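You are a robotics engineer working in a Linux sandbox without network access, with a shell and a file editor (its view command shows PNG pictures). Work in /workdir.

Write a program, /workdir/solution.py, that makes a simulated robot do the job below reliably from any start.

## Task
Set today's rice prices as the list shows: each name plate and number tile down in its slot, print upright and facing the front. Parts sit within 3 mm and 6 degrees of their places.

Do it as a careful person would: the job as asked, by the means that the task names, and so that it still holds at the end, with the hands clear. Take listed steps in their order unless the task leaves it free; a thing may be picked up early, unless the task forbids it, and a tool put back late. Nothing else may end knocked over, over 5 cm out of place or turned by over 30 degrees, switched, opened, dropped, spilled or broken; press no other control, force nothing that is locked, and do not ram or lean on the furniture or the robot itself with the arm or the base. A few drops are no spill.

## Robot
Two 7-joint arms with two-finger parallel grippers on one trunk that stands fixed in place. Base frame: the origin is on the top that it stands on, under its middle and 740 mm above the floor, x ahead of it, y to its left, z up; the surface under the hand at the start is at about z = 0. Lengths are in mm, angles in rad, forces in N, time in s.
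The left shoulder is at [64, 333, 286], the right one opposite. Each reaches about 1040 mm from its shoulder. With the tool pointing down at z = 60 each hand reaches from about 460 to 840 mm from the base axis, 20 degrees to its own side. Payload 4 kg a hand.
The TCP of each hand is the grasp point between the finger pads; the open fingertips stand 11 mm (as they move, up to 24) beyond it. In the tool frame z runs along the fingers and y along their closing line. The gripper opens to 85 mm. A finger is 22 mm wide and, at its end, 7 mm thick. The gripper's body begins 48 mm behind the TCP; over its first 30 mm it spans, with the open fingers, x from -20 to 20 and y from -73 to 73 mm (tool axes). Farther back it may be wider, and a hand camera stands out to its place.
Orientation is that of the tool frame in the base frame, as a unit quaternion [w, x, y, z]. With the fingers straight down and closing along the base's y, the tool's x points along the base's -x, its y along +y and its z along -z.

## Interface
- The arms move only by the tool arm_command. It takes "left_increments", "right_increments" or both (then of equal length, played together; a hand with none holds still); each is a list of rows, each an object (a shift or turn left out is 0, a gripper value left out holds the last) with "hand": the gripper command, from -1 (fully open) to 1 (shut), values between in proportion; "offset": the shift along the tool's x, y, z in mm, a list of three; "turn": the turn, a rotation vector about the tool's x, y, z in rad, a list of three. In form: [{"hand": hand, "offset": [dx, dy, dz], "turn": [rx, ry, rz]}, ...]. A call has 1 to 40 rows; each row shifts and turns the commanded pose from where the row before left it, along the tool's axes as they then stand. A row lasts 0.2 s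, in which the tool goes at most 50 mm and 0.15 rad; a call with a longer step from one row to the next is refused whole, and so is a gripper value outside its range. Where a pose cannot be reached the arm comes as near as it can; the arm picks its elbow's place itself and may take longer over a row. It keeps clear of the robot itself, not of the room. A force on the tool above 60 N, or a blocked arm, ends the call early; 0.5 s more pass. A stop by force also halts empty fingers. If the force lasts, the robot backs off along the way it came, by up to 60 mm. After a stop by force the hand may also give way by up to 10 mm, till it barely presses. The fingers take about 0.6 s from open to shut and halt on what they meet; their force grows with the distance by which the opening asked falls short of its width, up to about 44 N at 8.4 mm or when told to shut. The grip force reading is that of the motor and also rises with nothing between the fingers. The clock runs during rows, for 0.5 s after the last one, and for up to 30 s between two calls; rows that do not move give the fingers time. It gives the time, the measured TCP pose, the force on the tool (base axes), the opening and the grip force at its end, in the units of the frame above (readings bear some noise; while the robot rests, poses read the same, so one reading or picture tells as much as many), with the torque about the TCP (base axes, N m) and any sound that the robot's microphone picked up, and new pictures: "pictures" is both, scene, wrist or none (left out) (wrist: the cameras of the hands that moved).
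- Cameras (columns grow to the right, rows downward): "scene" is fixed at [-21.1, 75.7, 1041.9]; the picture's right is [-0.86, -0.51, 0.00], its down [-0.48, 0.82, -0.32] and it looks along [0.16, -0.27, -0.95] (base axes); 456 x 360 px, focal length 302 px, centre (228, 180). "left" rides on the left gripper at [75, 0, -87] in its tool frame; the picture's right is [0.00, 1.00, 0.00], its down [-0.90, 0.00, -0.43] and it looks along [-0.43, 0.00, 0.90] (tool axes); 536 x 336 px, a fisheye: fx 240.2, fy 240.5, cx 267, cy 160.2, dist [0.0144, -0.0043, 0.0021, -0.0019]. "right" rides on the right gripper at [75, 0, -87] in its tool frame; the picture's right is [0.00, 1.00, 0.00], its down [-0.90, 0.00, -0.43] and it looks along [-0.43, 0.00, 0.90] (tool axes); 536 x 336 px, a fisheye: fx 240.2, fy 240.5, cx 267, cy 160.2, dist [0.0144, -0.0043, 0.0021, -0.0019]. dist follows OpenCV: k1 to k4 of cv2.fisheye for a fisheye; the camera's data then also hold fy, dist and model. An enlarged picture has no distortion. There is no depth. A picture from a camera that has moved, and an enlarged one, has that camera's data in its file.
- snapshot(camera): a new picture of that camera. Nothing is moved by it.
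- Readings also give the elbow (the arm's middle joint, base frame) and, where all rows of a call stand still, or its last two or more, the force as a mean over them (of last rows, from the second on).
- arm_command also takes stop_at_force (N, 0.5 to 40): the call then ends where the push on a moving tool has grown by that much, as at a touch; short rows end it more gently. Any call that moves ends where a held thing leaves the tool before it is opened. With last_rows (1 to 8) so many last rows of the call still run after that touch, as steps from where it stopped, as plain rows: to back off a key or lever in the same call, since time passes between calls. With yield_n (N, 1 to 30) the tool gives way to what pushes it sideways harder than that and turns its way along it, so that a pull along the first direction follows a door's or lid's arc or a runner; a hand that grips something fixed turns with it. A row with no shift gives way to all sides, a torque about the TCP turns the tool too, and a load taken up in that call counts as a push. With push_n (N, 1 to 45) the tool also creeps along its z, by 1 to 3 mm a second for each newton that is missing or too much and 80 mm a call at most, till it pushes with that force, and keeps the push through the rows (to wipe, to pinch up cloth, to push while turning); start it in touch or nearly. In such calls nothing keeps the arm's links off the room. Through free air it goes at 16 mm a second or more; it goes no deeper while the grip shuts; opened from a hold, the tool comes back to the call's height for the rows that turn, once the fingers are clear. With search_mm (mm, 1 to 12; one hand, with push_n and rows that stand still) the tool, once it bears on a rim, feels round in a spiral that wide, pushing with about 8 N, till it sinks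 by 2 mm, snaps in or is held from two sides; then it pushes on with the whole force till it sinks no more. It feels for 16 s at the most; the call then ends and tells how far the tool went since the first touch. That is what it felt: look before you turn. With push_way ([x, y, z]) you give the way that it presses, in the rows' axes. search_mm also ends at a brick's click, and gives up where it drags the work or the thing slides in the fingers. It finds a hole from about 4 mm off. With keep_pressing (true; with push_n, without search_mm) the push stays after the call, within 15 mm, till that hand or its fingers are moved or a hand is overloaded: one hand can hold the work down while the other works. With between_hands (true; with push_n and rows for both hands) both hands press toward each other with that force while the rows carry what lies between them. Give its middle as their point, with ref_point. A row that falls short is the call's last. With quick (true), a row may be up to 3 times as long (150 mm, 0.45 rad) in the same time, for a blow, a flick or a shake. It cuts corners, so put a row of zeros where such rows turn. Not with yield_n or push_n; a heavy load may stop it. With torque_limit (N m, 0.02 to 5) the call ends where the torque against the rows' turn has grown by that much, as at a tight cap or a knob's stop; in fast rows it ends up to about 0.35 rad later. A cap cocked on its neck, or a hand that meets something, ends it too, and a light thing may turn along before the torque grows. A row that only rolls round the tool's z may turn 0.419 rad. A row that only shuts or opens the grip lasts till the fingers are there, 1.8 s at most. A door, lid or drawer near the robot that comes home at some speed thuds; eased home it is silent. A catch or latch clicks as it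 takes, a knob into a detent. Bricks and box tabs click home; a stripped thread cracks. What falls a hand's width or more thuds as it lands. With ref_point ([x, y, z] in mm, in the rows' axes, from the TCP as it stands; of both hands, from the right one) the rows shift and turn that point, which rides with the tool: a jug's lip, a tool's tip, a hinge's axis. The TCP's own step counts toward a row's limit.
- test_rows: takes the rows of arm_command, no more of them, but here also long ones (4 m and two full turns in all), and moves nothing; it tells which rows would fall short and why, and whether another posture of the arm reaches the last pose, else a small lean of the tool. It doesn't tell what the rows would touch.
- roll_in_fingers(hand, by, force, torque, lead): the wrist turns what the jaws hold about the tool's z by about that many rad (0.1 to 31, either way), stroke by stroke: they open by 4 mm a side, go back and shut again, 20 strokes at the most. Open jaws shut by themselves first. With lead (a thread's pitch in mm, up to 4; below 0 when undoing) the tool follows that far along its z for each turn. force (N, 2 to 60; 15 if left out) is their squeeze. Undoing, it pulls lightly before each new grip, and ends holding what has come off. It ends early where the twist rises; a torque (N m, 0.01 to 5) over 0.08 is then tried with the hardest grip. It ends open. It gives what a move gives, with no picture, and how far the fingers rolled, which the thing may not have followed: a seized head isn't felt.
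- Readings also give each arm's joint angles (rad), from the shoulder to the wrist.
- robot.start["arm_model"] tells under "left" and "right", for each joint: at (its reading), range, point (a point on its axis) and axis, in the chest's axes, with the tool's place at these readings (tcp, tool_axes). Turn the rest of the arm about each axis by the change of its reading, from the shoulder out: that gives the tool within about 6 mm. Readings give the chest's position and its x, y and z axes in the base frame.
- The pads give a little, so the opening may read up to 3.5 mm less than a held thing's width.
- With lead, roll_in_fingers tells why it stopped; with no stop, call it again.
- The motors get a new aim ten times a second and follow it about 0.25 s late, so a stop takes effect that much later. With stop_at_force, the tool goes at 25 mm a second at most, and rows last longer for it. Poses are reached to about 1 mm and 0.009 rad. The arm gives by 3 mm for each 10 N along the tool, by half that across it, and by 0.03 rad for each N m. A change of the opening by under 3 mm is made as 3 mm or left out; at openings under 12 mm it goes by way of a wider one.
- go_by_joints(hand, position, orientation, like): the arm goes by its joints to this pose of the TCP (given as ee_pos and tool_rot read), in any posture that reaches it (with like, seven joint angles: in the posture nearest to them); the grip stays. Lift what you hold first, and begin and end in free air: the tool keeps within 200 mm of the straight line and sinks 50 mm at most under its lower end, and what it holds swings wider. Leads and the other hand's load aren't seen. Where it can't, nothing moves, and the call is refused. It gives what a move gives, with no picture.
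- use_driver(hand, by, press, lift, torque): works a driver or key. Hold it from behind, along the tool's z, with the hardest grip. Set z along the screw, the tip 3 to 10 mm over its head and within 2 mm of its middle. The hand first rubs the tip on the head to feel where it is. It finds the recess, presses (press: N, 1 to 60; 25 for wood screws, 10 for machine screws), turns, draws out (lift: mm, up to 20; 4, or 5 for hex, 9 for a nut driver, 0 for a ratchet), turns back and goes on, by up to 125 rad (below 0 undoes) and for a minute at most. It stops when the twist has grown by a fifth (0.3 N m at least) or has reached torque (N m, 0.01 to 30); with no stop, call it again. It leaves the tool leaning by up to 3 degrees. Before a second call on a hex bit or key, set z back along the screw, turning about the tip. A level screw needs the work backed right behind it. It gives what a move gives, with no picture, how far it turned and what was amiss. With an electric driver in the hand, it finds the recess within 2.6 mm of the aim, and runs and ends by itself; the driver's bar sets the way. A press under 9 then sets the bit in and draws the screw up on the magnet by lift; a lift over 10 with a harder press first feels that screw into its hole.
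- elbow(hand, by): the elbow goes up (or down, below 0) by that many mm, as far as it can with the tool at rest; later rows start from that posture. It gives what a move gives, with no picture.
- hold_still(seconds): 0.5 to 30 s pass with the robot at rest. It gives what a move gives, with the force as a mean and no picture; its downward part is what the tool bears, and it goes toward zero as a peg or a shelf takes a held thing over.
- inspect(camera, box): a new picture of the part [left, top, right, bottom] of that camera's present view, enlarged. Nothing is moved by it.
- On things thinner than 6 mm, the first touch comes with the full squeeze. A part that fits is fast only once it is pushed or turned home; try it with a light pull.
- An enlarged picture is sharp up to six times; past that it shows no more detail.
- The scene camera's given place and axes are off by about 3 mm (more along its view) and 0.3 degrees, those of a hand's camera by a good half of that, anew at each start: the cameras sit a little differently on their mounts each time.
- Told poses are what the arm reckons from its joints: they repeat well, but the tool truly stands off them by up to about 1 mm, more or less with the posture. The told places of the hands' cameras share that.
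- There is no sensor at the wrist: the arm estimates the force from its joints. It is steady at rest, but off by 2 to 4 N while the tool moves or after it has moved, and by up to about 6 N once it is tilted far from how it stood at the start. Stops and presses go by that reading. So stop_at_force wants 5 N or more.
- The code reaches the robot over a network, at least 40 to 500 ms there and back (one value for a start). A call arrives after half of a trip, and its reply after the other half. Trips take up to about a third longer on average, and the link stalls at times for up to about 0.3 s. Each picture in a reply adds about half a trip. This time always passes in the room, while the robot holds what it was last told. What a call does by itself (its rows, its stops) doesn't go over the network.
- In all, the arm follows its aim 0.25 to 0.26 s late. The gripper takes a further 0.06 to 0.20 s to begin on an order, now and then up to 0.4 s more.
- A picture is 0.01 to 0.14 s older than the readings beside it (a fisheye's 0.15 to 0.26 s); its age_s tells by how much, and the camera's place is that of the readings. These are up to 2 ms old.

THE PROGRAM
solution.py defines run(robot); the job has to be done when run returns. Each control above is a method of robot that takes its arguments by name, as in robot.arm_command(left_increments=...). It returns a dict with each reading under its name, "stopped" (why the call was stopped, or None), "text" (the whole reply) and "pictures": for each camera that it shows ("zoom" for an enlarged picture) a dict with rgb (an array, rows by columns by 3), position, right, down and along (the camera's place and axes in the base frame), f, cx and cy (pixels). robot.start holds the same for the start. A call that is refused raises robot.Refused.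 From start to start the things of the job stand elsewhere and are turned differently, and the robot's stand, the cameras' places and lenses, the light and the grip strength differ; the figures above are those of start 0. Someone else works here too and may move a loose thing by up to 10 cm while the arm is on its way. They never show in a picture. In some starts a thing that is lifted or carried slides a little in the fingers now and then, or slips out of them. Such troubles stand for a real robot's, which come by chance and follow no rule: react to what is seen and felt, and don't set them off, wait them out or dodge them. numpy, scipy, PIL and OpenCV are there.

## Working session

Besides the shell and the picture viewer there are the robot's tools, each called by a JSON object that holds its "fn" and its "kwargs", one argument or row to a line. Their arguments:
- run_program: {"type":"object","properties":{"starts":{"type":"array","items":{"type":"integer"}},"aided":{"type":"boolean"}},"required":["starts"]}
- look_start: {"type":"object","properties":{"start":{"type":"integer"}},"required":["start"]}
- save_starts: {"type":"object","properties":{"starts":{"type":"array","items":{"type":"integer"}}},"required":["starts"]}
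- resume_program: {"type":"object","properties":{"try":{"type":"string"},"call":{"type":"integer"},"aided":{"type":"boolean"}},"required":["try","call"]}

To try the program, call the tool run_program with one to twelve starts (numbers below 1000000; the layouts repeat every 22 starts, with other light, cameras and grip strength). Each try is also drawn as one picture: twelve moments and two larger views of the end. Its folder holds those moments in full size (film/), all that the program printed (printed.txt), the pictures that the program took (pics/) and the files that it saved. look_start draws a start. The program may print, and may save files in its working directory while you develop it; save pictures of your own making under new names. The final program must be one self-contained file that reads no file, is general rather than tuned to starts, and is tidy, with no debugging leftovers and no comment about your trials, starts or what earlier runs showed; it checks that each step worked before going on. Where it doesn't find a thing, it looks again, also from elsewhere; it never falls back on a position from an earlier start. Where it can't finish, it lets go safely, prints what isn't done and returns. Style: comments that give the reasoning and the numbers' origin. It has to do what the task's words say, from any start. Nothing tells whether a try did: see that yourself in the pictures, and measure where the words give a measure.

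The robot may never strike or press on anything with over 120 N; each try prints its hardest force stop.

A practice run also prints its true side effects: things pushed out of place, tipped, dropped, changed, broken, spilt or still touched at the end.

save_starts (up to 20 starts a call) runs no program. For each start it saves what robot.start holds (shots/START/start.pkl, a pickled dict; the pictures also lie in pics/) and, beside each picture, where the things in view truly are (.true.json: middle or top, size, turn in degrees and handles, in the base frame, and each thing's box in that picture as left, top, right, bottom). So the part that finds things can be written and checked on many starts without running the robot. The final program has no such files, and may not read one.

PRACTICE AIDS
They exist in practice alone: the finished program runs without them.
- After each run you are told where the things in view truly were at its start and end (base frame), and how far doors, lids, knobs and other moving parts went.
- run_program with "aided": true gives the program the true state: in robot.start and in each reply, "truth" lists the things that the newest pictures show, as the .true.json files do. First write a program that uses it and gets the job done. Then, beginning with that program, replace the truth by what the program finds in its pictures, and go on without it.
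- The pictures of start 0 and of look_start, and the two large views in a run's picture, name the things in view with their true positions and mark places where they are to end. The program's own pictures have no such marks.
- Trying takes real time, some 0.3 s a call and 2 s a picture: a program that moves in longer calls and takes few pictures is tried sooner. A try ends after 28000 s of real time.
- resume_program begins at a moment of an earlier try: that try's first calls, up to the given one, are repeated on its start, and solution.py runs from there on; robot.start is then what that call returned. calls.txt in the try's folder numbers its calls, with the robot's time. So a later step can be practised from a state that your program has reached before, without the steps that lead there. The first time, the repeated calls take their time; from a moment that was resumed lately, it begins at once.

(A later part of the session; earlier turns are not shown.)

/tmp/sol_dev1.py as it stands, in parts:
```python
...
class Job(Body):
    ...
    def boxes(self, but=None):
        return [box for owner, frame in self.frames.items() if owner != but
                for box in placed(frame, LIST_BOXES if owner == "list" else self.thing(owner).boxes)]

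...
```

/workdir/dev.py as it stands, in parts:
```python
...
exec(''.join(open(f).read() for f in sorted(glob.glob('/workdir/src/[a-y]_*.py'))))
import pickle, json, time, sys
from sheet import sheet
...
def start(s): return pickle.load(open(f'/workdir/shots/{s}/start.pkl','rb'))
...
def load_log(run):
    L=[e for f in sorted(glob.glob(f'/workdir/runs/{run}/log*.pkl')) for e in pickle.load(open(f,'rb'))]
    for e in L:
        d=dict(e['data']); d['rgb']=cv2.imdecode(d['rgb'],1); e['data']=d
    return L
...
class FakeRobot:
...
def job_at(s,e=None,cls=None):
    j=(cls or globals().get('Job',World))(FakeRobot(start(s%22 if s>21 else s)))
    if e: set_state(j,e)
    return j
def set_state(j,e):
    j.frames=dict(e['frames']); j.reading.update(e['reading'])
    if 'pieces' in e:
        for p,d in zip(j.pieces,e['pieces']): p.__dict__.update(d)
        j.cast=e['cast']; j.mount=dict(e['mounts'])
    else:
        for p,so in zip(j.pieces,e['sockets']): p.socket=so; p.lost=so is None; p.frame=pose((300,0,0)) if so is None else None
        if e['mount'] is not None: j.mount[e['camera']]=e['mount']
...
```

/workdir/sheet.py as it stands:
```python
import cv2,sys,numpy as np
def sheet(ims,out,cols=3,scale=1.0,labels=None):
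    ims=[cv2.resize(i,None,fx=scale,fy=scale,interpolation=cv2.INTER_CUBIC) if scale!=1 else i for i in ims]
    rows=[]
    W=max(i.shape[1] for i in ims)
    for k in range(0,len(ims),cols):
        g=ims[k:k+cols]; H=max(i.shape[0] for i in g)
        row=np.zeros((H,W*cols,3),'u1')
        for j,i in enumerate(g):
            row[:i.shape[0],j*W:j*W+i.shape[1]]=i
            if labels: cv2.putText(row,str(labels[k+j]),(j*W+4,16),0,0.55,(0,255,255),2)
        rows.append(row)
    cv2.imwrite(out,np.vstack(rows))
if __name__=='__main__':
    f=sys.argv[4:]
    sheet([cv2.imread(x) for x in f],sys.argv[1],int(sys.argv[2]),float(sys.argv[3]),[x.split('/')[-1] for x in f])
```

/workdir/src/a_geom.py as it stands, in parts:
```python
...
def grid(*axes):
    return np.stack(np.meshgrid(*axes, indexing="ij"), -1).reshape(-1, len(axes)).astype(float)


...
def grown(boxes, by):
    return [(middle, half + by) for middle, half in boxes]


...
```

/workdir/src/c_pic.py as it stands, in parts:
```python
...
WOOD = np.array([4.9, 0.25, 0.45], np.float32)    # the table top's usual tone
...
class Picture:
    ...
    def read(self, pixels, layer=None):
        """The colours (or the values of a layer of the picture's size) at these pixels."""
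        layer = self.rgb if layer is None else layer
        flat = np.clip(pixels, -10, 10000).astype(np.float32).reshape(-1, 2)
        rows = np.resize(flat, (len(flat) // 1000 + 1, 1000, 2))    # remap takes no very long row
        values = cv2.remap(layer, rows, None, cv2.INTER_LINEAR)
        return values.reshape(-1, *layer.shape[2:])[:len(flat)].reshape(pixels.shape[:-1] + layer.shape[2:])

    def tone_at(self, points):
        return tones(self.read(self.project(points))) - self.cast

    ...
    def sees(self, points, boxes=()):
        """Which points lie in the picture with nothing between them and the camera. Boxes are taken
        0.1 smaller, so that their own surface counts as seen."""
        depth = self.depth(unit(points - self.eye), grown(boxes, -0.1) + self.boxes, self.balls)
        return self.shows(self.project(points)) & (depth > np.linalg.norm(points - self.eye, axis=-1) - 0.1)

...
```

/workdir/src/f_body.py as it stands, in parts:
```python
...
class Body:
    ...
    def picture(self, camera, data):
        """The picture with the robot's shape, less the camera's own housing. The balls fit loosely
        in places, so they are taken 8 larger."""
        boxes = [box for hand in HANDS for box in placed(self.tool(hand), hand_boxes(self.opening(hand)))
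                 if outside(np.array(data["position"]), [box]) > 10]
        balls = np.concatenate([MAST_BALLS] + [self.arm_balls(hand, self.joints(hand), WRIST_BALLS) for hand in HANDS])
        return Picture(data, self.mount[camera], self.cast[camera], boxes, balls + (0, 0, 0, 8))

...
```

```bash
cd /workdir && cat src/k_job.py; cat t46.py
```

```text
# ---------------------------------------------------------------------------- the job
class Job(Surveyor):
    """The steps that bring a piece nearer to its slot, each with its check, and their order."""

    rounds = 0    # how often the list has been gone through

    def measure(self, hand, socket):
        """Renew the socket's place from close by, which also cancels the arm's own error of about 1 mm.
        Edges that fit have a support of 0.5 or more, but for deep shade; in doubt, wide views have to
        agree. Returns the picture."""
        owner = socket[0]
        picture = self.zoom(hand, apply(self.seat(socket), grid((-90, 90), (-75, 75), (-18, 28))))
        frame, support = self.thing(owner).settle([picture], self.frames[owner], 6, self.boxes(but=owner))
        if support < 0.5 or not close_to(frame, self.frames[owner], 5, 0.03):
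            self.find_again(owner, hand)
            if support < FAINT or not close_to(frame, self.frames[owner], 5, 0.03):
                raise Trouble(f"the {NAMES[owner]} was not where it had been")
        self.frames[owner] = frame
        return picture

    def shows_top(self, picture, piece):
        """Whether the piece's colour shows where its top should be, or that place is hidden."""
        tone = top_tone(picture, piece.kind, self.where(piece))
        return tone is None or tone_gap(shades(piece.tone), tone).min() < 0.25

    def is_there(self, hand, piece):
        if piece.socket:
            return self.shows_top(self.measure(hand, piece.socket), piece)
        picture = self.zoom(hand, shell(grown([piece_box(piece.frame, piece.kind)], 15), 200))
        return self.fit(piece, self.clues(piece, [picture]), piece.frame, (1, 1, 1, 0.02, 0.02, 0.02))[1] > FOUND / 3

    def pinch(self, hand, piece, grip):
        """Bring the open fingers round the piece, by feel and lined up anew 40 before it, and shut them."""
        frame, begin, opening = self.where(piece), self.tool(hand), self.opening(hand)
        tool = frame @ grip
        try:
            for back in (40, 0):
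                if self.feel(hand, backed(tool, back)) > 3:
                    raise Trouble("the fingers met something on their way to it")
                if back:
                    self.reach(hand, backed(tool, back), within=1.0)
            self.rows(hand, [{"hand": 1}, {}])
            if not self.holds(hand, piece.kind, grip):
                raise Trouble("the fingers missed it")
        except Trouble:
            piece.doubt(frame, grip)
            self.set_opening(hand, opening)
            self.glide(hand, backed(self.tool(hand), 40), begin)
            raise
        # The pads centre the piece; in their plane the grip is as the tool has come to stand.
        missed = apply(inverse(tool), self.tool(hand)[:3, 3]) * (1, 0, 1)
        piece.hand, piece.grip, piece.socket = hand, grip @ pose(missed), None

    def lift(self, hand, tool):
        """Rise to this pose, even if the piece slips out on the way."""
        try:
            self.reach(hand, tool)
        except Trouble:
            self.glide(hand, tool)
            raise

    def take(self, piece, choice):
        hand, grip = choice.hand, choice.grip
        self.set_opening(hand, pinched(piece.kind, grip) + choice.play)
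        self.go(hand, choice.posture)
        if not self.is_there(hand, piece):
            piece.doubt(self.where(piece), grip)
            raise Trouble("it was not where it had been")
        self.pinch(hand, piece, grip)
        self.lift(hand, raised(self.tool(hand), LIFT))

    def drag(self, piece, choice, shift):
        """Press on the piece and draw it along. 8 N is twice the force reading's drift."""
        hand, frame = choice.hand, self.where(piece)
        self.set_opening(hand, 0)
        self.go(hand, choice.posture)
        piece.rest(frame, lost=True)
        try:
            if self.feel(hand, backed(frame @ choice.grip, -2)) > 8:
                raise Trouble("the fingers met something on their way to it")
            piece.frame = pose(shift) @ frame
            self.glide(hand, self.tool(hand), pose(shift) @ self.tool(hand), speed=30, push_n=8, push_way=self.down(hand))
        finally:
            self.glide(hand, backed(self.tool(hand), 30), waiting(self.tool(hand)))

    def insert(self, hand, seated):
        """Lower the piece by feel; tells whether it is in. On the rim or its lead-in the tool stops
        10 or more above its aim, while a piece that has slid in the fingers makes up to about 5.
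        A mere brush with the lead-in stops it too, so it feels twice before it searches."""
        def is_in():
            return self.tool(hand)[2, 3] < seated[2, 3] + 6.5

        self.reach(hand, raised(seated, LIFT), raised(seated, SOCKET + 16), within=0.8)
        for _ in range(2):
            self.feel(hand, raised(seated, -3))
            if is_in():
                return True
        self.rows(hand, [{}] * 3, push_n=10, push_way=self.down(hand), search_mm=4)
        return is_in()

    def let_go(self, piece, socket=None):
        hand, frame, wide = piece.hand, self.where(piece), gape(piece.kind, piece.grip)
        piece.rest(frame, socket, lost=socket is None)
        self.rows(hand, [{"hand": 1 - 2 * wide / WIDE}, {}])
        self.reach(hand, backed(self.tool(hand), 40), waiting(self.tool(hand)))

    def put(self, piece, choice):
        hand, socket = choice.hand, choice.socket
        self.go(hand, choice.posture)
        self.measure(hand, socket)
        seated = self.seat(socket) @ piece.grip
        try:
            if not self.insert(hand, seated):
                piece.shaky = True
                raise Trouble("it did not go into the socket")
        except Trouble:
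            self.lift(hand, raised(seated, LIFT))
            raise
        self.let_go(piece, socket)
        if not self.shows_top(self.zoom(hand, shell([piece_box(self.seat(socket), piece.kind)], 100)), piece):
            piece.rest(self.seat(socket), lost=True)
            raise Trouble("it does not stand in the socket")

    def gauge(self, piece, hands):
        """Measure the grip with these hands' cameras; tells whether the piece was made out. It can only
        have slid and turned in the pads' plane; whatever else the pictures show is the arms' own error."""
        frame = self.where(piece)
        box = piece_box(frame, piece.kind)
        pictures = [self.zoom(hand, shell(grown([box], 18), 200)) for hand in hands]
        clues = [held_clue(picture, box, piece.density) for picture in pictures]
        closing = np.rint(np.abs(piece.grip[:3, 1]))
        free = np.r_[1 - closing, closing]
        seen, sure = max((self.fit(piece, clues, guess, np.repeat((1.5, 0.01), 3) * (1 + 2 * free))
                          for guess in slid(clues, piece.kind, frame, free)), key=lambda result: result[1])
        if sure < FAINT:
            return False
        change = inverse(frame) @ seen
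        piece.grip = inverse(nudged(np.eye(4), np.r_[change[:3, 3], turn_of(change)] * free)) @ piece.grip
        if len(piece.likely_flips()) > 1:
            piece.learn(sum(against_flips(picture, piece.kind, seen, ()) for picture in pictures))
        return True

    def meet(self, piece, planner, tools, back):
        """Bring the other hand to wait before the first of these poses at the piece that it gets to."""
        giver = piece.hand
        for tool in tools:
            offer, wait = planner.meeting(tool, back)
            if offer is not None:
                self.go(giver, offer)
                self.travel(other_hand(giver), wait)
                return tool
        raise NoWay("the hands find no place to meet")

    def show(self, piece, planner):
        """Show the piece to the other hand's camera, since a hand's own sees it edge on. Chance has a
        say in the view, so that a second one differs from the first."""
        other = other_hand(piece.hand)
        hiding = placed(piece.grip, hand_boxes(self.opening(piece.hand)))
        face = grid(*[np.linspace(-half, half, 7) for half in SIZE[piece.kind] / 2 * (1, 0, 1)])
        options = []
        for side, roll, lean in itertools.product((-1, 1), np.arange(4) * np.pi / 2, (-0.45, 0.45)):
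            camera = backed(pose(turn=(side * np.pi / 2, 0, 0)) @ pose(turn=(0, 0, roll)) @ pose(turn=(lean, 0, 0)), 220)
            rays = face - camera[:3, 3]
            hidden = np.mean(np.min([crossing(box, camera[:3, 3], rays) for box in hiding], axis=0) < 1)
            options.append((hidden + 0.1 * side + 0.3 * self.chance.random(), camera @ AIM @ inverse(self.eye[other])))
        self.set_opening(other, WIDE)
        piece.shaky = False    # if the look fails, the next touch has to tell
        self.meet(piece, planner, [tool for _, tool in sorted(options, key=lambda option: option[0])], 0)
        if not self.gauge(piece, [other]):
            raise Trouble("it cannot be made out in the fingers")
        if len(piece.likely_flips()) > 1:    # take the likeliest way round; the last look at the board will tell
            piece.against[1:] += 6

    def hand_over(self, piece, planner):
        giver, taker, held = piece.hand, other_hand(piece.hand), piece.grip
        self.set_opening(taker, THICK + 14)
        grip = self.meet(piece, planner, first(12, planner.receiving(giver, held)), 100)
        self.gauge(piece, HANDS)
        if hands_gap(piece.kind, piece.grip, grip) < 2:
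            raise Trouble("it has slid in the fingers")
        self.pinch(taker, piece, grip)
        try:
            self.rows(giver, [{"hand": 1 - 2 * gape(piece.kind, held) / WIDE}, {}])
        finally:
            self.lift(giver, backed(self.tool(giver), 100))
        self.gauge(piece, [giver])

    def lay_down(self, piece):
        """Lower the piece onto the table, far from all known things and where the overview shows bare wood."""
        hand, scene = piece.hand, self.overview[0]
        spots = grid(np.arange(200, 440, 30), np.arange(*self.bounds()[:, 1], 30), [0])
        around = spots[:, None] + grid((-60, 0, 60), (-60, 0, 60), [0])
        costs = 10 * scene.read(scene.project(around), layers(scene)["foreign"]).mean(1)
        costs += 10 * ramp(outside(spots, self.boxes(but=piece)), 120, 0) + np.abs(spots[:, 1] - self.where(piece)[1, 3]) / 200
        choices = [(cost, pose(spot + 220 * UP, (0, 0, roll)) @ pose(turn=(0, np.pi, 0)))
                   for cost, spot in zip(costs, spots) for roll in np.arange(4) * np.pi / 2]
        joints = self.best_posture(hand, choices, self.planning_room(hand))[1]
        if joints is None:
            raise NoWay("there is no room to lay it down")
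        self.go(hand, joints)
        self.feel(hand, raised(self.tool(hand), -220))
        self.let_go(piece)

    def put_down(self, piece):
        """Let go safely: in any free socket, or else on the table."""
        with contextlib.suppress(Trouble):
            planner = Planner(self, piece, piece.home)
            choice = planner.setting(piece.hand, piece.grip, planner.free_sockets())
            if choice and len(piece.likely_flips()) == 1:
                self.put(piece, choice)
        for _ in range(3):
            with contextlib.suppress(Trouble):
                if piece.hand:
                    self.lay_down(piece)

    def advance(self, piece, goal):
        """Do the next step for this piece, whatever state it is in."""
        if piece.lost:
            return self.search(piece)
        planner = Planner(self, piece, goal)
        if not piece.hand:
            choice = planner.taking()
            if choice:
                return self.take(piece, choice)
            # One that lies on top of something would fall if dragged; it waits for its neighbours to go first.
            if piece.socket or (self.rounds == 0 and piece.frame[2, 3] > 20):
                raise Hopeless("no grip gets at it")
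            return self.drag(piece, *planner.dragging())
        if piece.shaky or len(piece.likely_flips()) > 1:
            return self.show(piece, planner)
        choice = planner.outlet(piece.hand, piece.grip)
        return self.put(piece, choice) if choice else self.hand_over(piece, planner)

    def place(self, piece, goal):
        """A piece takes two steps, or about six after a slip; 30 leave room for several mishaps. After
        the same trouble for the third time the piece has to wait for the next round."""
        troubles = []
        for _ in range(30):
            if piece.socket == goal:
                return
            try:
                self.advance(piece, goal)
            except Trouble as trouble:
                print(f"{piece}: {trouble}")
                troubles.append(str(trouble)[:30])
                if isinstance(trouble, Hopeless) or troubles.count(troubles[-1]) == 3:
                    break
        if piece.hand:
            self.put_down(piece)

    def stands_right(self, picture, piece):
        """Whether the picture shows the piece in its slot, and its print no other way than it should be.
        What was known of the print before counts for 12 rows at most, half of a clear view's."""
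        seat, others = self.seat(piece.socket), self.boxes(but=piece)
        frame = piece_model(piece.kind).align([picture], seat, (5, 0, 14, 0, 0.12, 0), others)
        frame, sure = self.fit(piece, self.clues(piece, [picture]), frame, (2, 0.5, 2, 0.01, 0.03, 0.01))
        against = against_flips(picture, piece.kind, frame, others) + np.minimum(piece.against - piece.against[0], 12)
        return sure > FOUND and is_seated(frame, seat) and against[0] + 8 < against[1:].min()

    def check(self):
        """Look at the board from its front, from up to four places. A piece that none of them shows
        upright in its slot counts as lost, and so gets a closer look in the next round."""
        doubtful = [piece for piece in self.wanted if piece.socket and piece.socket[0] == "board"]
        board = self.thing("board")
        outline = shell(placed(self.frames["board"], board.boxes), 100)
        for hand in HANDS:
            self.set_opening(hand, WIDE)
        for hand in first(4, self.views(outline.mean(0), 290, self.front_ways("board", (50, 60, 40, 68)))):
            picture = self.zoom(hand, outline)
            frame, support = board.settle([picture], self.frames["board"], 6)
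            if support > 0.42:
                self.frames["board"] = frame
                doubtful = [piece for piece in doubtful if not self.stands_right(picture, piece)]
            if not doubtful:
                return
        for piece in doubtful:
            print(f"{piece}: it is not seen to stand right")
            piece.rest(self.where(piece), lost=True)

    def undone(self):
        """The slots that do not have their pieces yet. Stray pieces come first, as they may be in the way.
        Then, from the low step up, no set piece is taller than the next, so the hand has most room."""
        steps = [(piece, ("board", slot)) for slot, piece in enumerate(self.wanted) if piece.socket != ("board", slot)]
        return sorted(steps, key=lambda step: step[0].socket is not None)

    def work(self):
        try:
            self.survey()
        except Trouble as trouble:
            print(f"{trouble}; looking again")
            self.survey()
        for self.rounds in range(4):
            for piece, goal in self.undone():
                self.place(piece, goal)
            with contextlib.suppress(Trouble):
                self.check()
            if not self.undone():
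                return

    def finish(self):
        for hand in sorted(HANDS, key=lambda hand: hand in self.parked):
            with contextlib.suppress(Trouble):
                self.park(hand)


from dev import *
for s in map(int,sys.argv[1:]):
    L=load_log(f'016_start{s}'); j=job_at(s); P=[pic(j,e) for e in L[:3]]
    print(s,[ (e['camera'],e['call'],list(e['frames'])) for e in L][:40:3], xy(L[4]['frames']['list']))
    j.frames={}
    for owner,(x,depth,ys) in AREAS.items():
        T=j.thing(owner); F,sure=T.find(P,flat_pose(x,0,-np.pi/2),(depth,800),ys,j.boxes(but=owner)); print(owner,xy(F),round(sure,2),[round(T.likeness([p],F,j.boxes(but=owner)),2) for p in P],[round(T.polish([p],F,(.1,.1,.1,0,0,0),j.boxes(but=owner))[1],2) for p in P]); j.frames[owner]=F
```

```bash
cd /workdir && python3 - <<'E'
import re
s=open('dev.py').read()
s=s.replace("(FakeRobot(start(s%22 if s>21 else s)))","(FakeRobot(start(s if os.path.exists(f'/workdir/shots/{s}') else s%22)))").replace("import pickle, json, time, sys","import pickle, json, time, sys, os")
open('dev.py','w').write(s)
E
cat > t47.py <<'E'
from dev import *
for s in sorted(map(int,os.listdir('shots'))):
    j=job_at(s); print(s,*[f'{c} {j.cast[c]}' for c in ('scene','left','right')])
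E
OMP_NUM_THREADS=1 python3 t47.py
```

```text
0 scene [-0.03 -0.03 -0.04] left [-0.13  0.04  0.  ] right [-0.08  0.02 -0.01]
1 scene [-0.14  0.03 -0.04] left [-0.19 -0.07 -0.1 ] right [-0.15 -0.03 -0.05]
2 scene [0.03 0.01 0.01] left [-0.11 -0.02 -0.03] right [-0.1   0.07  0.03]
3 scene [-0.16 -0.02 -0.06] left [-0.09 -0.06 -0.09] right [-0.19  0.01 -0.03]
4 scene [-0.1   0.01 -0.05] left [-0.07 -0.03 -0.1 ] right [-0.03  0.01 -0.03]
5 scene [ 0.01 -0.02 -0.07] left [ 0.14 -0.   -0.05] right [ 0.08 -0.02 -0.03]
6 scene [-0.04 -0.02 -0.1 ] left [-0.09 -0.02 -0.09] right [-0.02 -0.05 -0.1 ]
7 scene [-0.12  0.   -0.02] left [-0.07 -0.03 -0.03] right [-0.25  0.01 -0.  ]
8 scene [-0.15  0.02 -0.03] left [-0.19  0.02 -0.01] right [-0.1   0.02  0.  ]
9 scene [-0.12  0.01 -0.03] left [-0.17  0.03 -0.01] right [-0.17  0.04 -0.01]
10 scene [-0.01  0.   -0.03] left [-0.13 -0.   -0.05] right [-0.02 -0.01 -0.06]
11 scene [-0.05 -0.03 -0.05] left [ 0.07 -0.01  0.01] right [-0.02 -0.01  0.01]
12 scene [-0.05 -0.    0.01] left [-0.3   0.15  0.08] right [-0.12  0.01  0.02]
13 scene [-0.12 -0.02 -0.07] left [-0.22 -0.01 -0.1 ] right [-0.14 -0.03 -0.07]
14 scene [ 0.12  0.05 -0.01] left [ 0.03  0.   -0.03] right [-0.16  0.05  0.04]
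15 scene [-0.09  0.   -0.03] left [-0.08 -0.03 -0.06] right [-0.1   0.02 -0.02]
16 scene [-0.07 -0.01 -0.02] left [ 0.06  0.01 -0.  ] right [-0.02  0.03  0.04]
17 scene [ 0.01  0.02 -0.04] left [ 0.01 -0.02 -0.03] right [ 0.08  0.01 -0.  ]
18 scene [-0.15 -0.   -0.05] left [ 0.04 -0.03 -0.05] right [-0.1  -0.01 -0.03]
19 scene [-0.04 -0.06 -0.08] left [ 0.08 -0.06 -0.1 ] right [-0.05 -0.03 -0.07]
22 scene [-0.1   0.01  0.02] left [-0.03 -0.   -0.04] right [-0.09  0.   -0.03]
23 scene [ 0.12  0.   -0.03] left [-0.04 -0.04 -0.04] right [ 0.06  0.02 -0.  ]
24 scene [-0.03  0.03 -0.01] left [-0.05  0.03 -0.03] right [ 0.12  0.01 -0.02]
25 scene [-0.16 -0.   -0.06] left [-0.12 -0.01 -0.09] right [-0.19  0.02 -0.03]
26 scene [ 0.05 -0.01 -0.03] left [ 0.03 -0.04 -0.01] right [ 0.1  -0.03 -0.03]
27 scene [0.03 0.   0.  ] left [ 0.14 -0.01 -0.02] right [-0.07 -0.03 -0.01]
28 scene [ 0.02 -0.03 -0.04] left [ 0.15 -0.03 -0.05] right [ 0.14  0.01 -0.  ]
29 scene [-0.03 -0.01  0.01] left [-0.11 -0.02 -0.02] right [-0.02 -0.02 -0.02]
30 scene [-0.11  0.02 -0.04] left [-0.03  0.02 -0.06] right [-0.03 -0.03 -0.06]
31 scene [-0.2   0.   -0.04] left [-0.24 -0.01 -0.03] right [-0.34 -0.01 -0.03]
32 scene [ 0.01 -0.02 -0.03] left [-0.05 -0.01 -0.04] right [-0.12  0.02 -0.02]
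33 scene [ 0.08 -0.01 -0.08] left [ 0.21 -0.14 -0.12] right [-0.02 -0.13 -0.12]
34 scene [-0.15 -0.   -0.04] left [-0.06 -0.01 -0.03] right [-0.02  0.02 -0.  ]
35 scene [-0.13  0.03 -0.04] left [-0.14  0.04 -0.02] right [-0.01  0.06  0.01]
36 scene [-0.14  0.05 -0.04] left [-0.27  0.04 -0.03] right [-0.11  0.03 -0.03]
37 scene [-0.15 -0.02 -0.  ] left [-0.18  0.01  0.01] right [-0.12  0.02  0.05]
38 scene [-0.2   0.05 -0.02] left [-0.24  0.04 -0.03] right [-0.12  0.03 -0.04]
39 scene [ 0.06  0.   -0.01] left [ 0.06 -0.02 -0.01] right [-0.2  -0.   -0.01]
40 scene [ 0.02 -0.01 -0.04] left [-0.02 -0.02 -0.02] right [ 0.17 -0.   -0.01]
41 scene [-0.16 -0.03 -0.08] left [-0.3   0.   -0.06] right [-0.14 -0.01 -0.03]
44 scene [-0.18  0.04 -0.  ] left [ 0.08 -0.01  0.  ] right [-0.11  0.01  0.  ]
45 scene [ 0.13 -0.01 -0.03] left [ 0.08 -0.01 -0.01] right [0.24 0.01 0.01]
46 scene [ 0.01 -0.02  0.06] left [-0.05  0.    0.  ] right [ 0.33 -0.03  0.01]
47 scene [-0.19 -0.02 -0.08] left [-0.07 -0.04 -0.1 ] right [-0.35 -0.02 -0.08]
48 scene [-0.09 -0.03 -0.01] left [-0.12 -0.   -0.02] right [-0.15 -0.05 -0.01]
49 scene [-0.09  0.03  0.03] left [-0.09 -0.02 -0.01] right [-0.    0.02  0.01]
50 scene [-0.11 -0.05 -0.07] left [-0.21 -0.03 -0.06] right [-0.13 -0.02 -0.02]
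51 scene [-0.18  0.   -0.05] left [-0.24  0.   -0.04] right [-0.23  0.01 -0.03]
52 scene [-0.   -0.   -0.03] left [ 0.16 -0.02 -0.06] right [ 0.04 -0.06 -0.03]
53 scene [-0.12 -0.03 -0.05] left [-0.22 -0.01 -0.03] right [-0.07 -0.01 -0.04]
54 scene [-0.12 -0.03 -0.01] left [-0.1  0.   0. ] right [-0.07 -0.01 -0.01]
55 scene [-0.15 -0.01 -0.05] left [-0.05 -0.03 -0.07] right [-0.27 -0.02 -0.05]
56 scene [-0.15  0.04 -0.04] left [-0.24  0.04 -0.03] right [-0.19  0.05 -0.01]
57 scene [-0.09 -0.04 -0.06] left [-0.05 -0.04 -0.06] right [-0.17 -0.02 -0.02]
58 scene [-0.03 -0.03 -0.07] left [ 0.05 -0.06 -0.07] right [-0.1  -0.04 -0.05]
59 scene [-0.2  -0.   -0.02] left [-0.06  0.04  0.  ] right [-0.05 -0.01 -0.04]
60 scene [-0.08  0.02 -0.02] left [-0.02  0.01 -0.03] right [-0.13 -0.04 -0.04]
61 scene [-0.02 -0.   -0.04] left [ 0.04  0.01 -0.03] right [-0.01  0.07 -0.  ]
62 scene [-0.11 -0.01 -0.03] left [-0.1  -0.04 -0.06] right [-0.01 -0.02 -0.01]
63 scene [0.06 0.01 0.03] left [ 0.08 -0.05 -0.01] right [-0.02 -0.03  0.01]
66 scene [-0.05 -0.06 -0.1 ] left [-0.09 -0.01 -0.06] right [-0.03 -0.04 -0.08]
67 scene [0.03 0.02 0.01] left [ 0.19 -0.03  0.  ] right [ 0.04 -0.    0.03]
68 scene [-0.14 -0.03 -0.04] left [-0.09 -0.06 -0.06] right [-0.18 -0.04 -0.04]
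69 scene [-0.06  0.02 -0.04] left [ 0.07  0.03 -0.03] right [ 0.09  0.   -0.04]
70 scene [-0.08  0.03 -0.02] left [-0.08 -0.   -0.02] right [-0.08  0.   -0.02]
71 scene [-0.05  0.04  0.  ] left [-0.02  0.05  0.01] right [-0.09  0.08  0.02]
72 scene [-0.12 -0.03 -0.03] left [-0.11  0.01 -0.01] right [-0.09  0.01 -0.01]
73 scene [-0.14 -0.05 -0.06] left [ 0.03 -0.06 -0.06] right [-0.15 -0.04 -0.06]
74 scene [ 0.01 -0.05 -0.05] left [-0.2  -0.05 -0.03] right [-0.1  -0.03 -0.02]
75 scene [-0.23 -0.06 -0.11] left [-0.25  0.   -0.05] right [-0.28 -0.01 -0.08]
76 scene [-0.13  0.04  0.01] left [-0.06 -0.02 -0.05] right [-0.18  0.05 -0.01]
77 scene [-0.12 -0.02 -0.05] left [-0.1  -0.04 -0.05] right [-0.01 -0.01 -0.05]
78 scene [-0.21  0.01 -0.07] left [-0.26 -0.01 -0.04] right [ 0.05 -0.02 -0.06]
79 scene [-0.08  0.02  0.01] left [ 0.04 -0.02 -0.04] right [ 0.24 -0.07 -0.03]
80 scene [-0.19  0.    0.02] left [-0.06 -0.    0.01] right [-0.13 -0.01 -0.  ]
81 scene [-0.2 -0.  -0. ] left [-0.1   0.04  0.02] right [-0.2   0.04  0.02]
82 scene [-0.25  0.   -0.  ] left [-0.31 -0.03 -0.03] right [-0.19 -0.01 -0.02]
83 scene [ 0.01  0.04 -0.01] left [-0.12  0.02 -0.02] right [-0.06  0.02 -0.03]
84 scene [ 0.01  0.02 -0.03] left [-0.25  0.03  0.02] right [0.16 0.03 0.01]
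85 scene [ 0.15 -0.01 -0.04] left [ 0.27 -0.02 -0.07] right [ 0.17 -0.   -0.04]
```

```bash
cd /workdir && ls runs | tr '\n' ' ' && cat > t48.py <<'E'
from dev import *
def cc(picture,boxes):
    table = grid(np.arange(50, 480, 8), np.arange(-560, 561, 8), [0])
    off = picture.tone_at(table[picture.sees(table,boxes)]) - WOOD
    wood = off[np.all(np.abs(off) < (0.7, 0.22, 0.32), axis=1)]
    return np.median(wood, axis=0),len(wood)
for run in sys.argv[1:]:
    s=int(run.split('start')[1]); L=load_log(run); j=job_at(s); c0=dict(j.cast)
    last=L[-1]; print(run,[ (e['camera'],e['call']) for e in L[:7]])
    for e in L[3:6]:
        set_state(j,e); j.cast=dict.fromkeys(c0,0.0); p=j.picture(e['camera'],e['data'])
        j.frames=dict(last['frames']); 
        print('  ',e['camera'],c0[e['camera']],*cc(p,[]),*cc(p,grown(j.boxes(),10)))
E
OMP_NUM_THREADS=1 python3 t48.py 015_start12 016_start2 016_start10 016_start11 016_start17 016_start18 016_start22 016_start23 016_start24 016_start27 016_start28
```

```text
002_start1 003_start0 004_start0 005_start0 006_start0 006_start1 006_start2 006_start3 007_start1 008_start1 008_start3 008_start4 008_start5 008_start6 008_start7 009_start13 009_start14 009_start8 009_start9 010_start0 011_start0 012_start1 012_start2 013_start2 014_start10 014_start11 014_start2 015_start12 015_start15 015_start16 016_start17 016_start18 016_start19 016_start22 016_start23 016_start24 016_start25 016_start26 016_start27 016_start28 016_start29 016_start30 015_start12 [('scene', 3), ('left', 4), ('right', 5), ('left', 10), ('left', 13), ('left', 16), ('right', 22)]
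   left [-0.3   0.15  0.08] [-0.28  0.13  0.05] 926 [-0.3   0.15  0.09] 424
   left [-0.3   0.15  0.08] [-0.09  0.13  0.04] 927 [-0.07  0.14  0.08] 443
   left [-0.3   0.15  0.08] [-0.19  0.11  0.  ] 719 [-0.17  0.14  0.06] 264Traceback (most recent call last):
  File "/workdir/t48.py", line 9, in <module>
    last=L[-1]; print(run,[ (e['camera'],e['call']) for e in L[:7]])
         ~^^^^
IndexError: list index out of range
```

```bash
cd /workdir && sed -i 's/L\[3:6\]/L[0:3]/' t48.py && OMP_NUM_THREADS=1 python3 t48.py 015_start12 014_start2 014_start10 014_start11 016_start17 016_start18 016_start24 016_start27 016_start28; OMP_NUM_THREADS=1 python3 - <<'E'
from dev import *
sheet([start(s)['pictures'][c]['rgb'][...,::-1].astype('u1') for s in (33,12,46) for c in ('left','right')],'/workdir/view/a.png',3,0.8,['33l','33r','12l','12r','46l','46r'])
E
```

```text
015_start12 [('scene', 3), ('left', 4), ('right', 5), ('left', 10), ('left', 13), ('left', 16), ('right', 22)]
   scene [-0.05 -0.    0.01] [-0.09 -0.    0.  ] 3005 [-0.07 -0.    0.01] 2112
   left [-0.3   0.15  0.08] [-0.34  0.16  0.08] 3301 [-0.34  0.16  0.09] 2113
   right [-0.12  0.01  0.02] [-0.08  0.01  0.02] 5232 [-0.06  0.01  0.03] 4132
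014_start2 [('scene', 3), ('left', 4), ('right', 5), ('left', 10), ('left', 13), ('left', 19), ('right', 28)]
   scene [0.03 0.01 0.01] [0.02 0.01 0.01] 2221 [0.07 0.01 0.02] 1252
   left [-0.11 -0.02 -0.03] [-0.06 -0.02 -0.02] 3942 [-0.03 -0.02 -0.01] 2417
   right [-0.1   0.07  0.03] [-0.16  0.08  0.02] 5036 [-0.14  0.08  0.04] 3643
014_start10 [('scene', 3), ('left', 4), ('right', 5), ('left', 10), ('scene', 11), ('left', 14), ('scene', 15)]
   scene [-0.01  0.   -0.03] [-0.04  0.01 -0.02] 2187 [ 0.03  0.   -0.02] 1476
   left [-0.13 -0.   -0.05] [-0.08 -0.   -0.04] 4926 [-0.07 -0.   -0.04] 3667
   right [-0.02 -0.01 -0.06] [-0.05 -0.   -0.05] 4240 [-0.02 -0.   -0.04] 2632
014_start11 [('scene', 3), ('left', 4), ('right', 5), ('left', 10), ('left', 13), ('left', 16), ('right', 22)]
   scene [-0.05 -0.03 -0.05] [-0.04 -0.03 -0.05] 3351 [ 0.02 -0.03 -0.05] 2260
   left [ 0.07 -0.01  0.01] [ 0.03 -0.01  0.  ] 5138 [ 0.06 -0.01  0.02] 3993
   right [-0.02 -0.01  0.01] [-0.09 -0.01  0.02] 4290 [-0.04 -0.01  0.02] 3038
016_start17 [('scene', 3), ('left', 4), ('right', 5), ('left', 10), ('left', 13), ('left', 16), ('right', 22)]
   scene [ 0.01  0.02 -0.04] [-0.03  0.02 -0.03] 4317 [ 0.01  0.02 -0.03] 2832
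   left [ 0.01 -0.02 -0.03] [ 0.16 -0.02 -0.03] 5332 [ 0.19 -0.02 -0.02] 3913
   right [ 0.08  0.01 -0.  ] [0.15 0.01 0.  ] 4455 [0.19 0.01 0.01] 2874
016_start18 [('scene', 3), ('left', 4), ('right', 5), ('left', 10), ('left', 13), ('left', 16), ('right', 25)]
   scene [-0.15 -0.   -0.05] [-0.17 -0.   -0.05] 4042 [-0.14 -0.01 -0.05] 3147
   left [ 0.04 -0.03 -0.05] [ 0.02 -0.03 -0.04] 4614 [ 0.04 -0.03 -0.03] 3627
   right [-0.1  -0.01 -0.03] [-0.12 -0.01 -0.03] 4373 [-0.1  -0.01 -0.03] 3147
016_start24 [('scene', 3), ('left', 4), ('right', 5), ('left', 10), ('left', 13), ('left', 18), ('right', 27)]
   scene [-0.03  0.03 -0.01] [-0.03  0.03 -0.01] 3018 [ 0.02  0.03 -0.  ] 1696
   left [-0.05  0.03 -0.03] [-0.11  0.04 -0.02] 4070 [-0.09  0.04 -0.01] 2460
   right [ 0.12  0.01 -0.02] [-0.01  0.01 -0.02] 5100 [ 0.02  0.01 -0.01] 3847
016_start27 [('scene', 3), ('left', 4), ('right', 5), ('left', 10), ('left', 13), ('left', 16), ('right', 24)]
   scene [0.03 0.   0.  ] [0.01 0.   0.  ] 3236 [0.07 0.   0.01] 2035
   left [ 0.14 -0.01 -0.02] [ 0.07 -0.   -0.01] 4735 [ 0.1 -0.   0. ] 3594
   right [-0.07 -0.03 -0.01] [-0.06 -0.03 -0.01] 4137 [-0.03 -0.03 -0.01] 2776
016_start28 [('scene', 3), ('left', 4), ('right', 5), ('left', 10), ('left', 13), ('left', 16), ('right', 25)]
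   scene [ 0.02 -0.03 -0.04] [ 0.01 -0.03 -0.05] 4177 [ 0.04 -0.03 -0.04] 3118
   left [ 0.15 -0.03 -0.05] [ 0.12 -0.02 -0.02] 4731 [ 0.13 -0.02 -0.01] 3731
   right [ 0.14  0.01 -0.  ] [ 0.06  0.01 -0.  ] 4194 [0.08 0.01 0.  ] 2974
```

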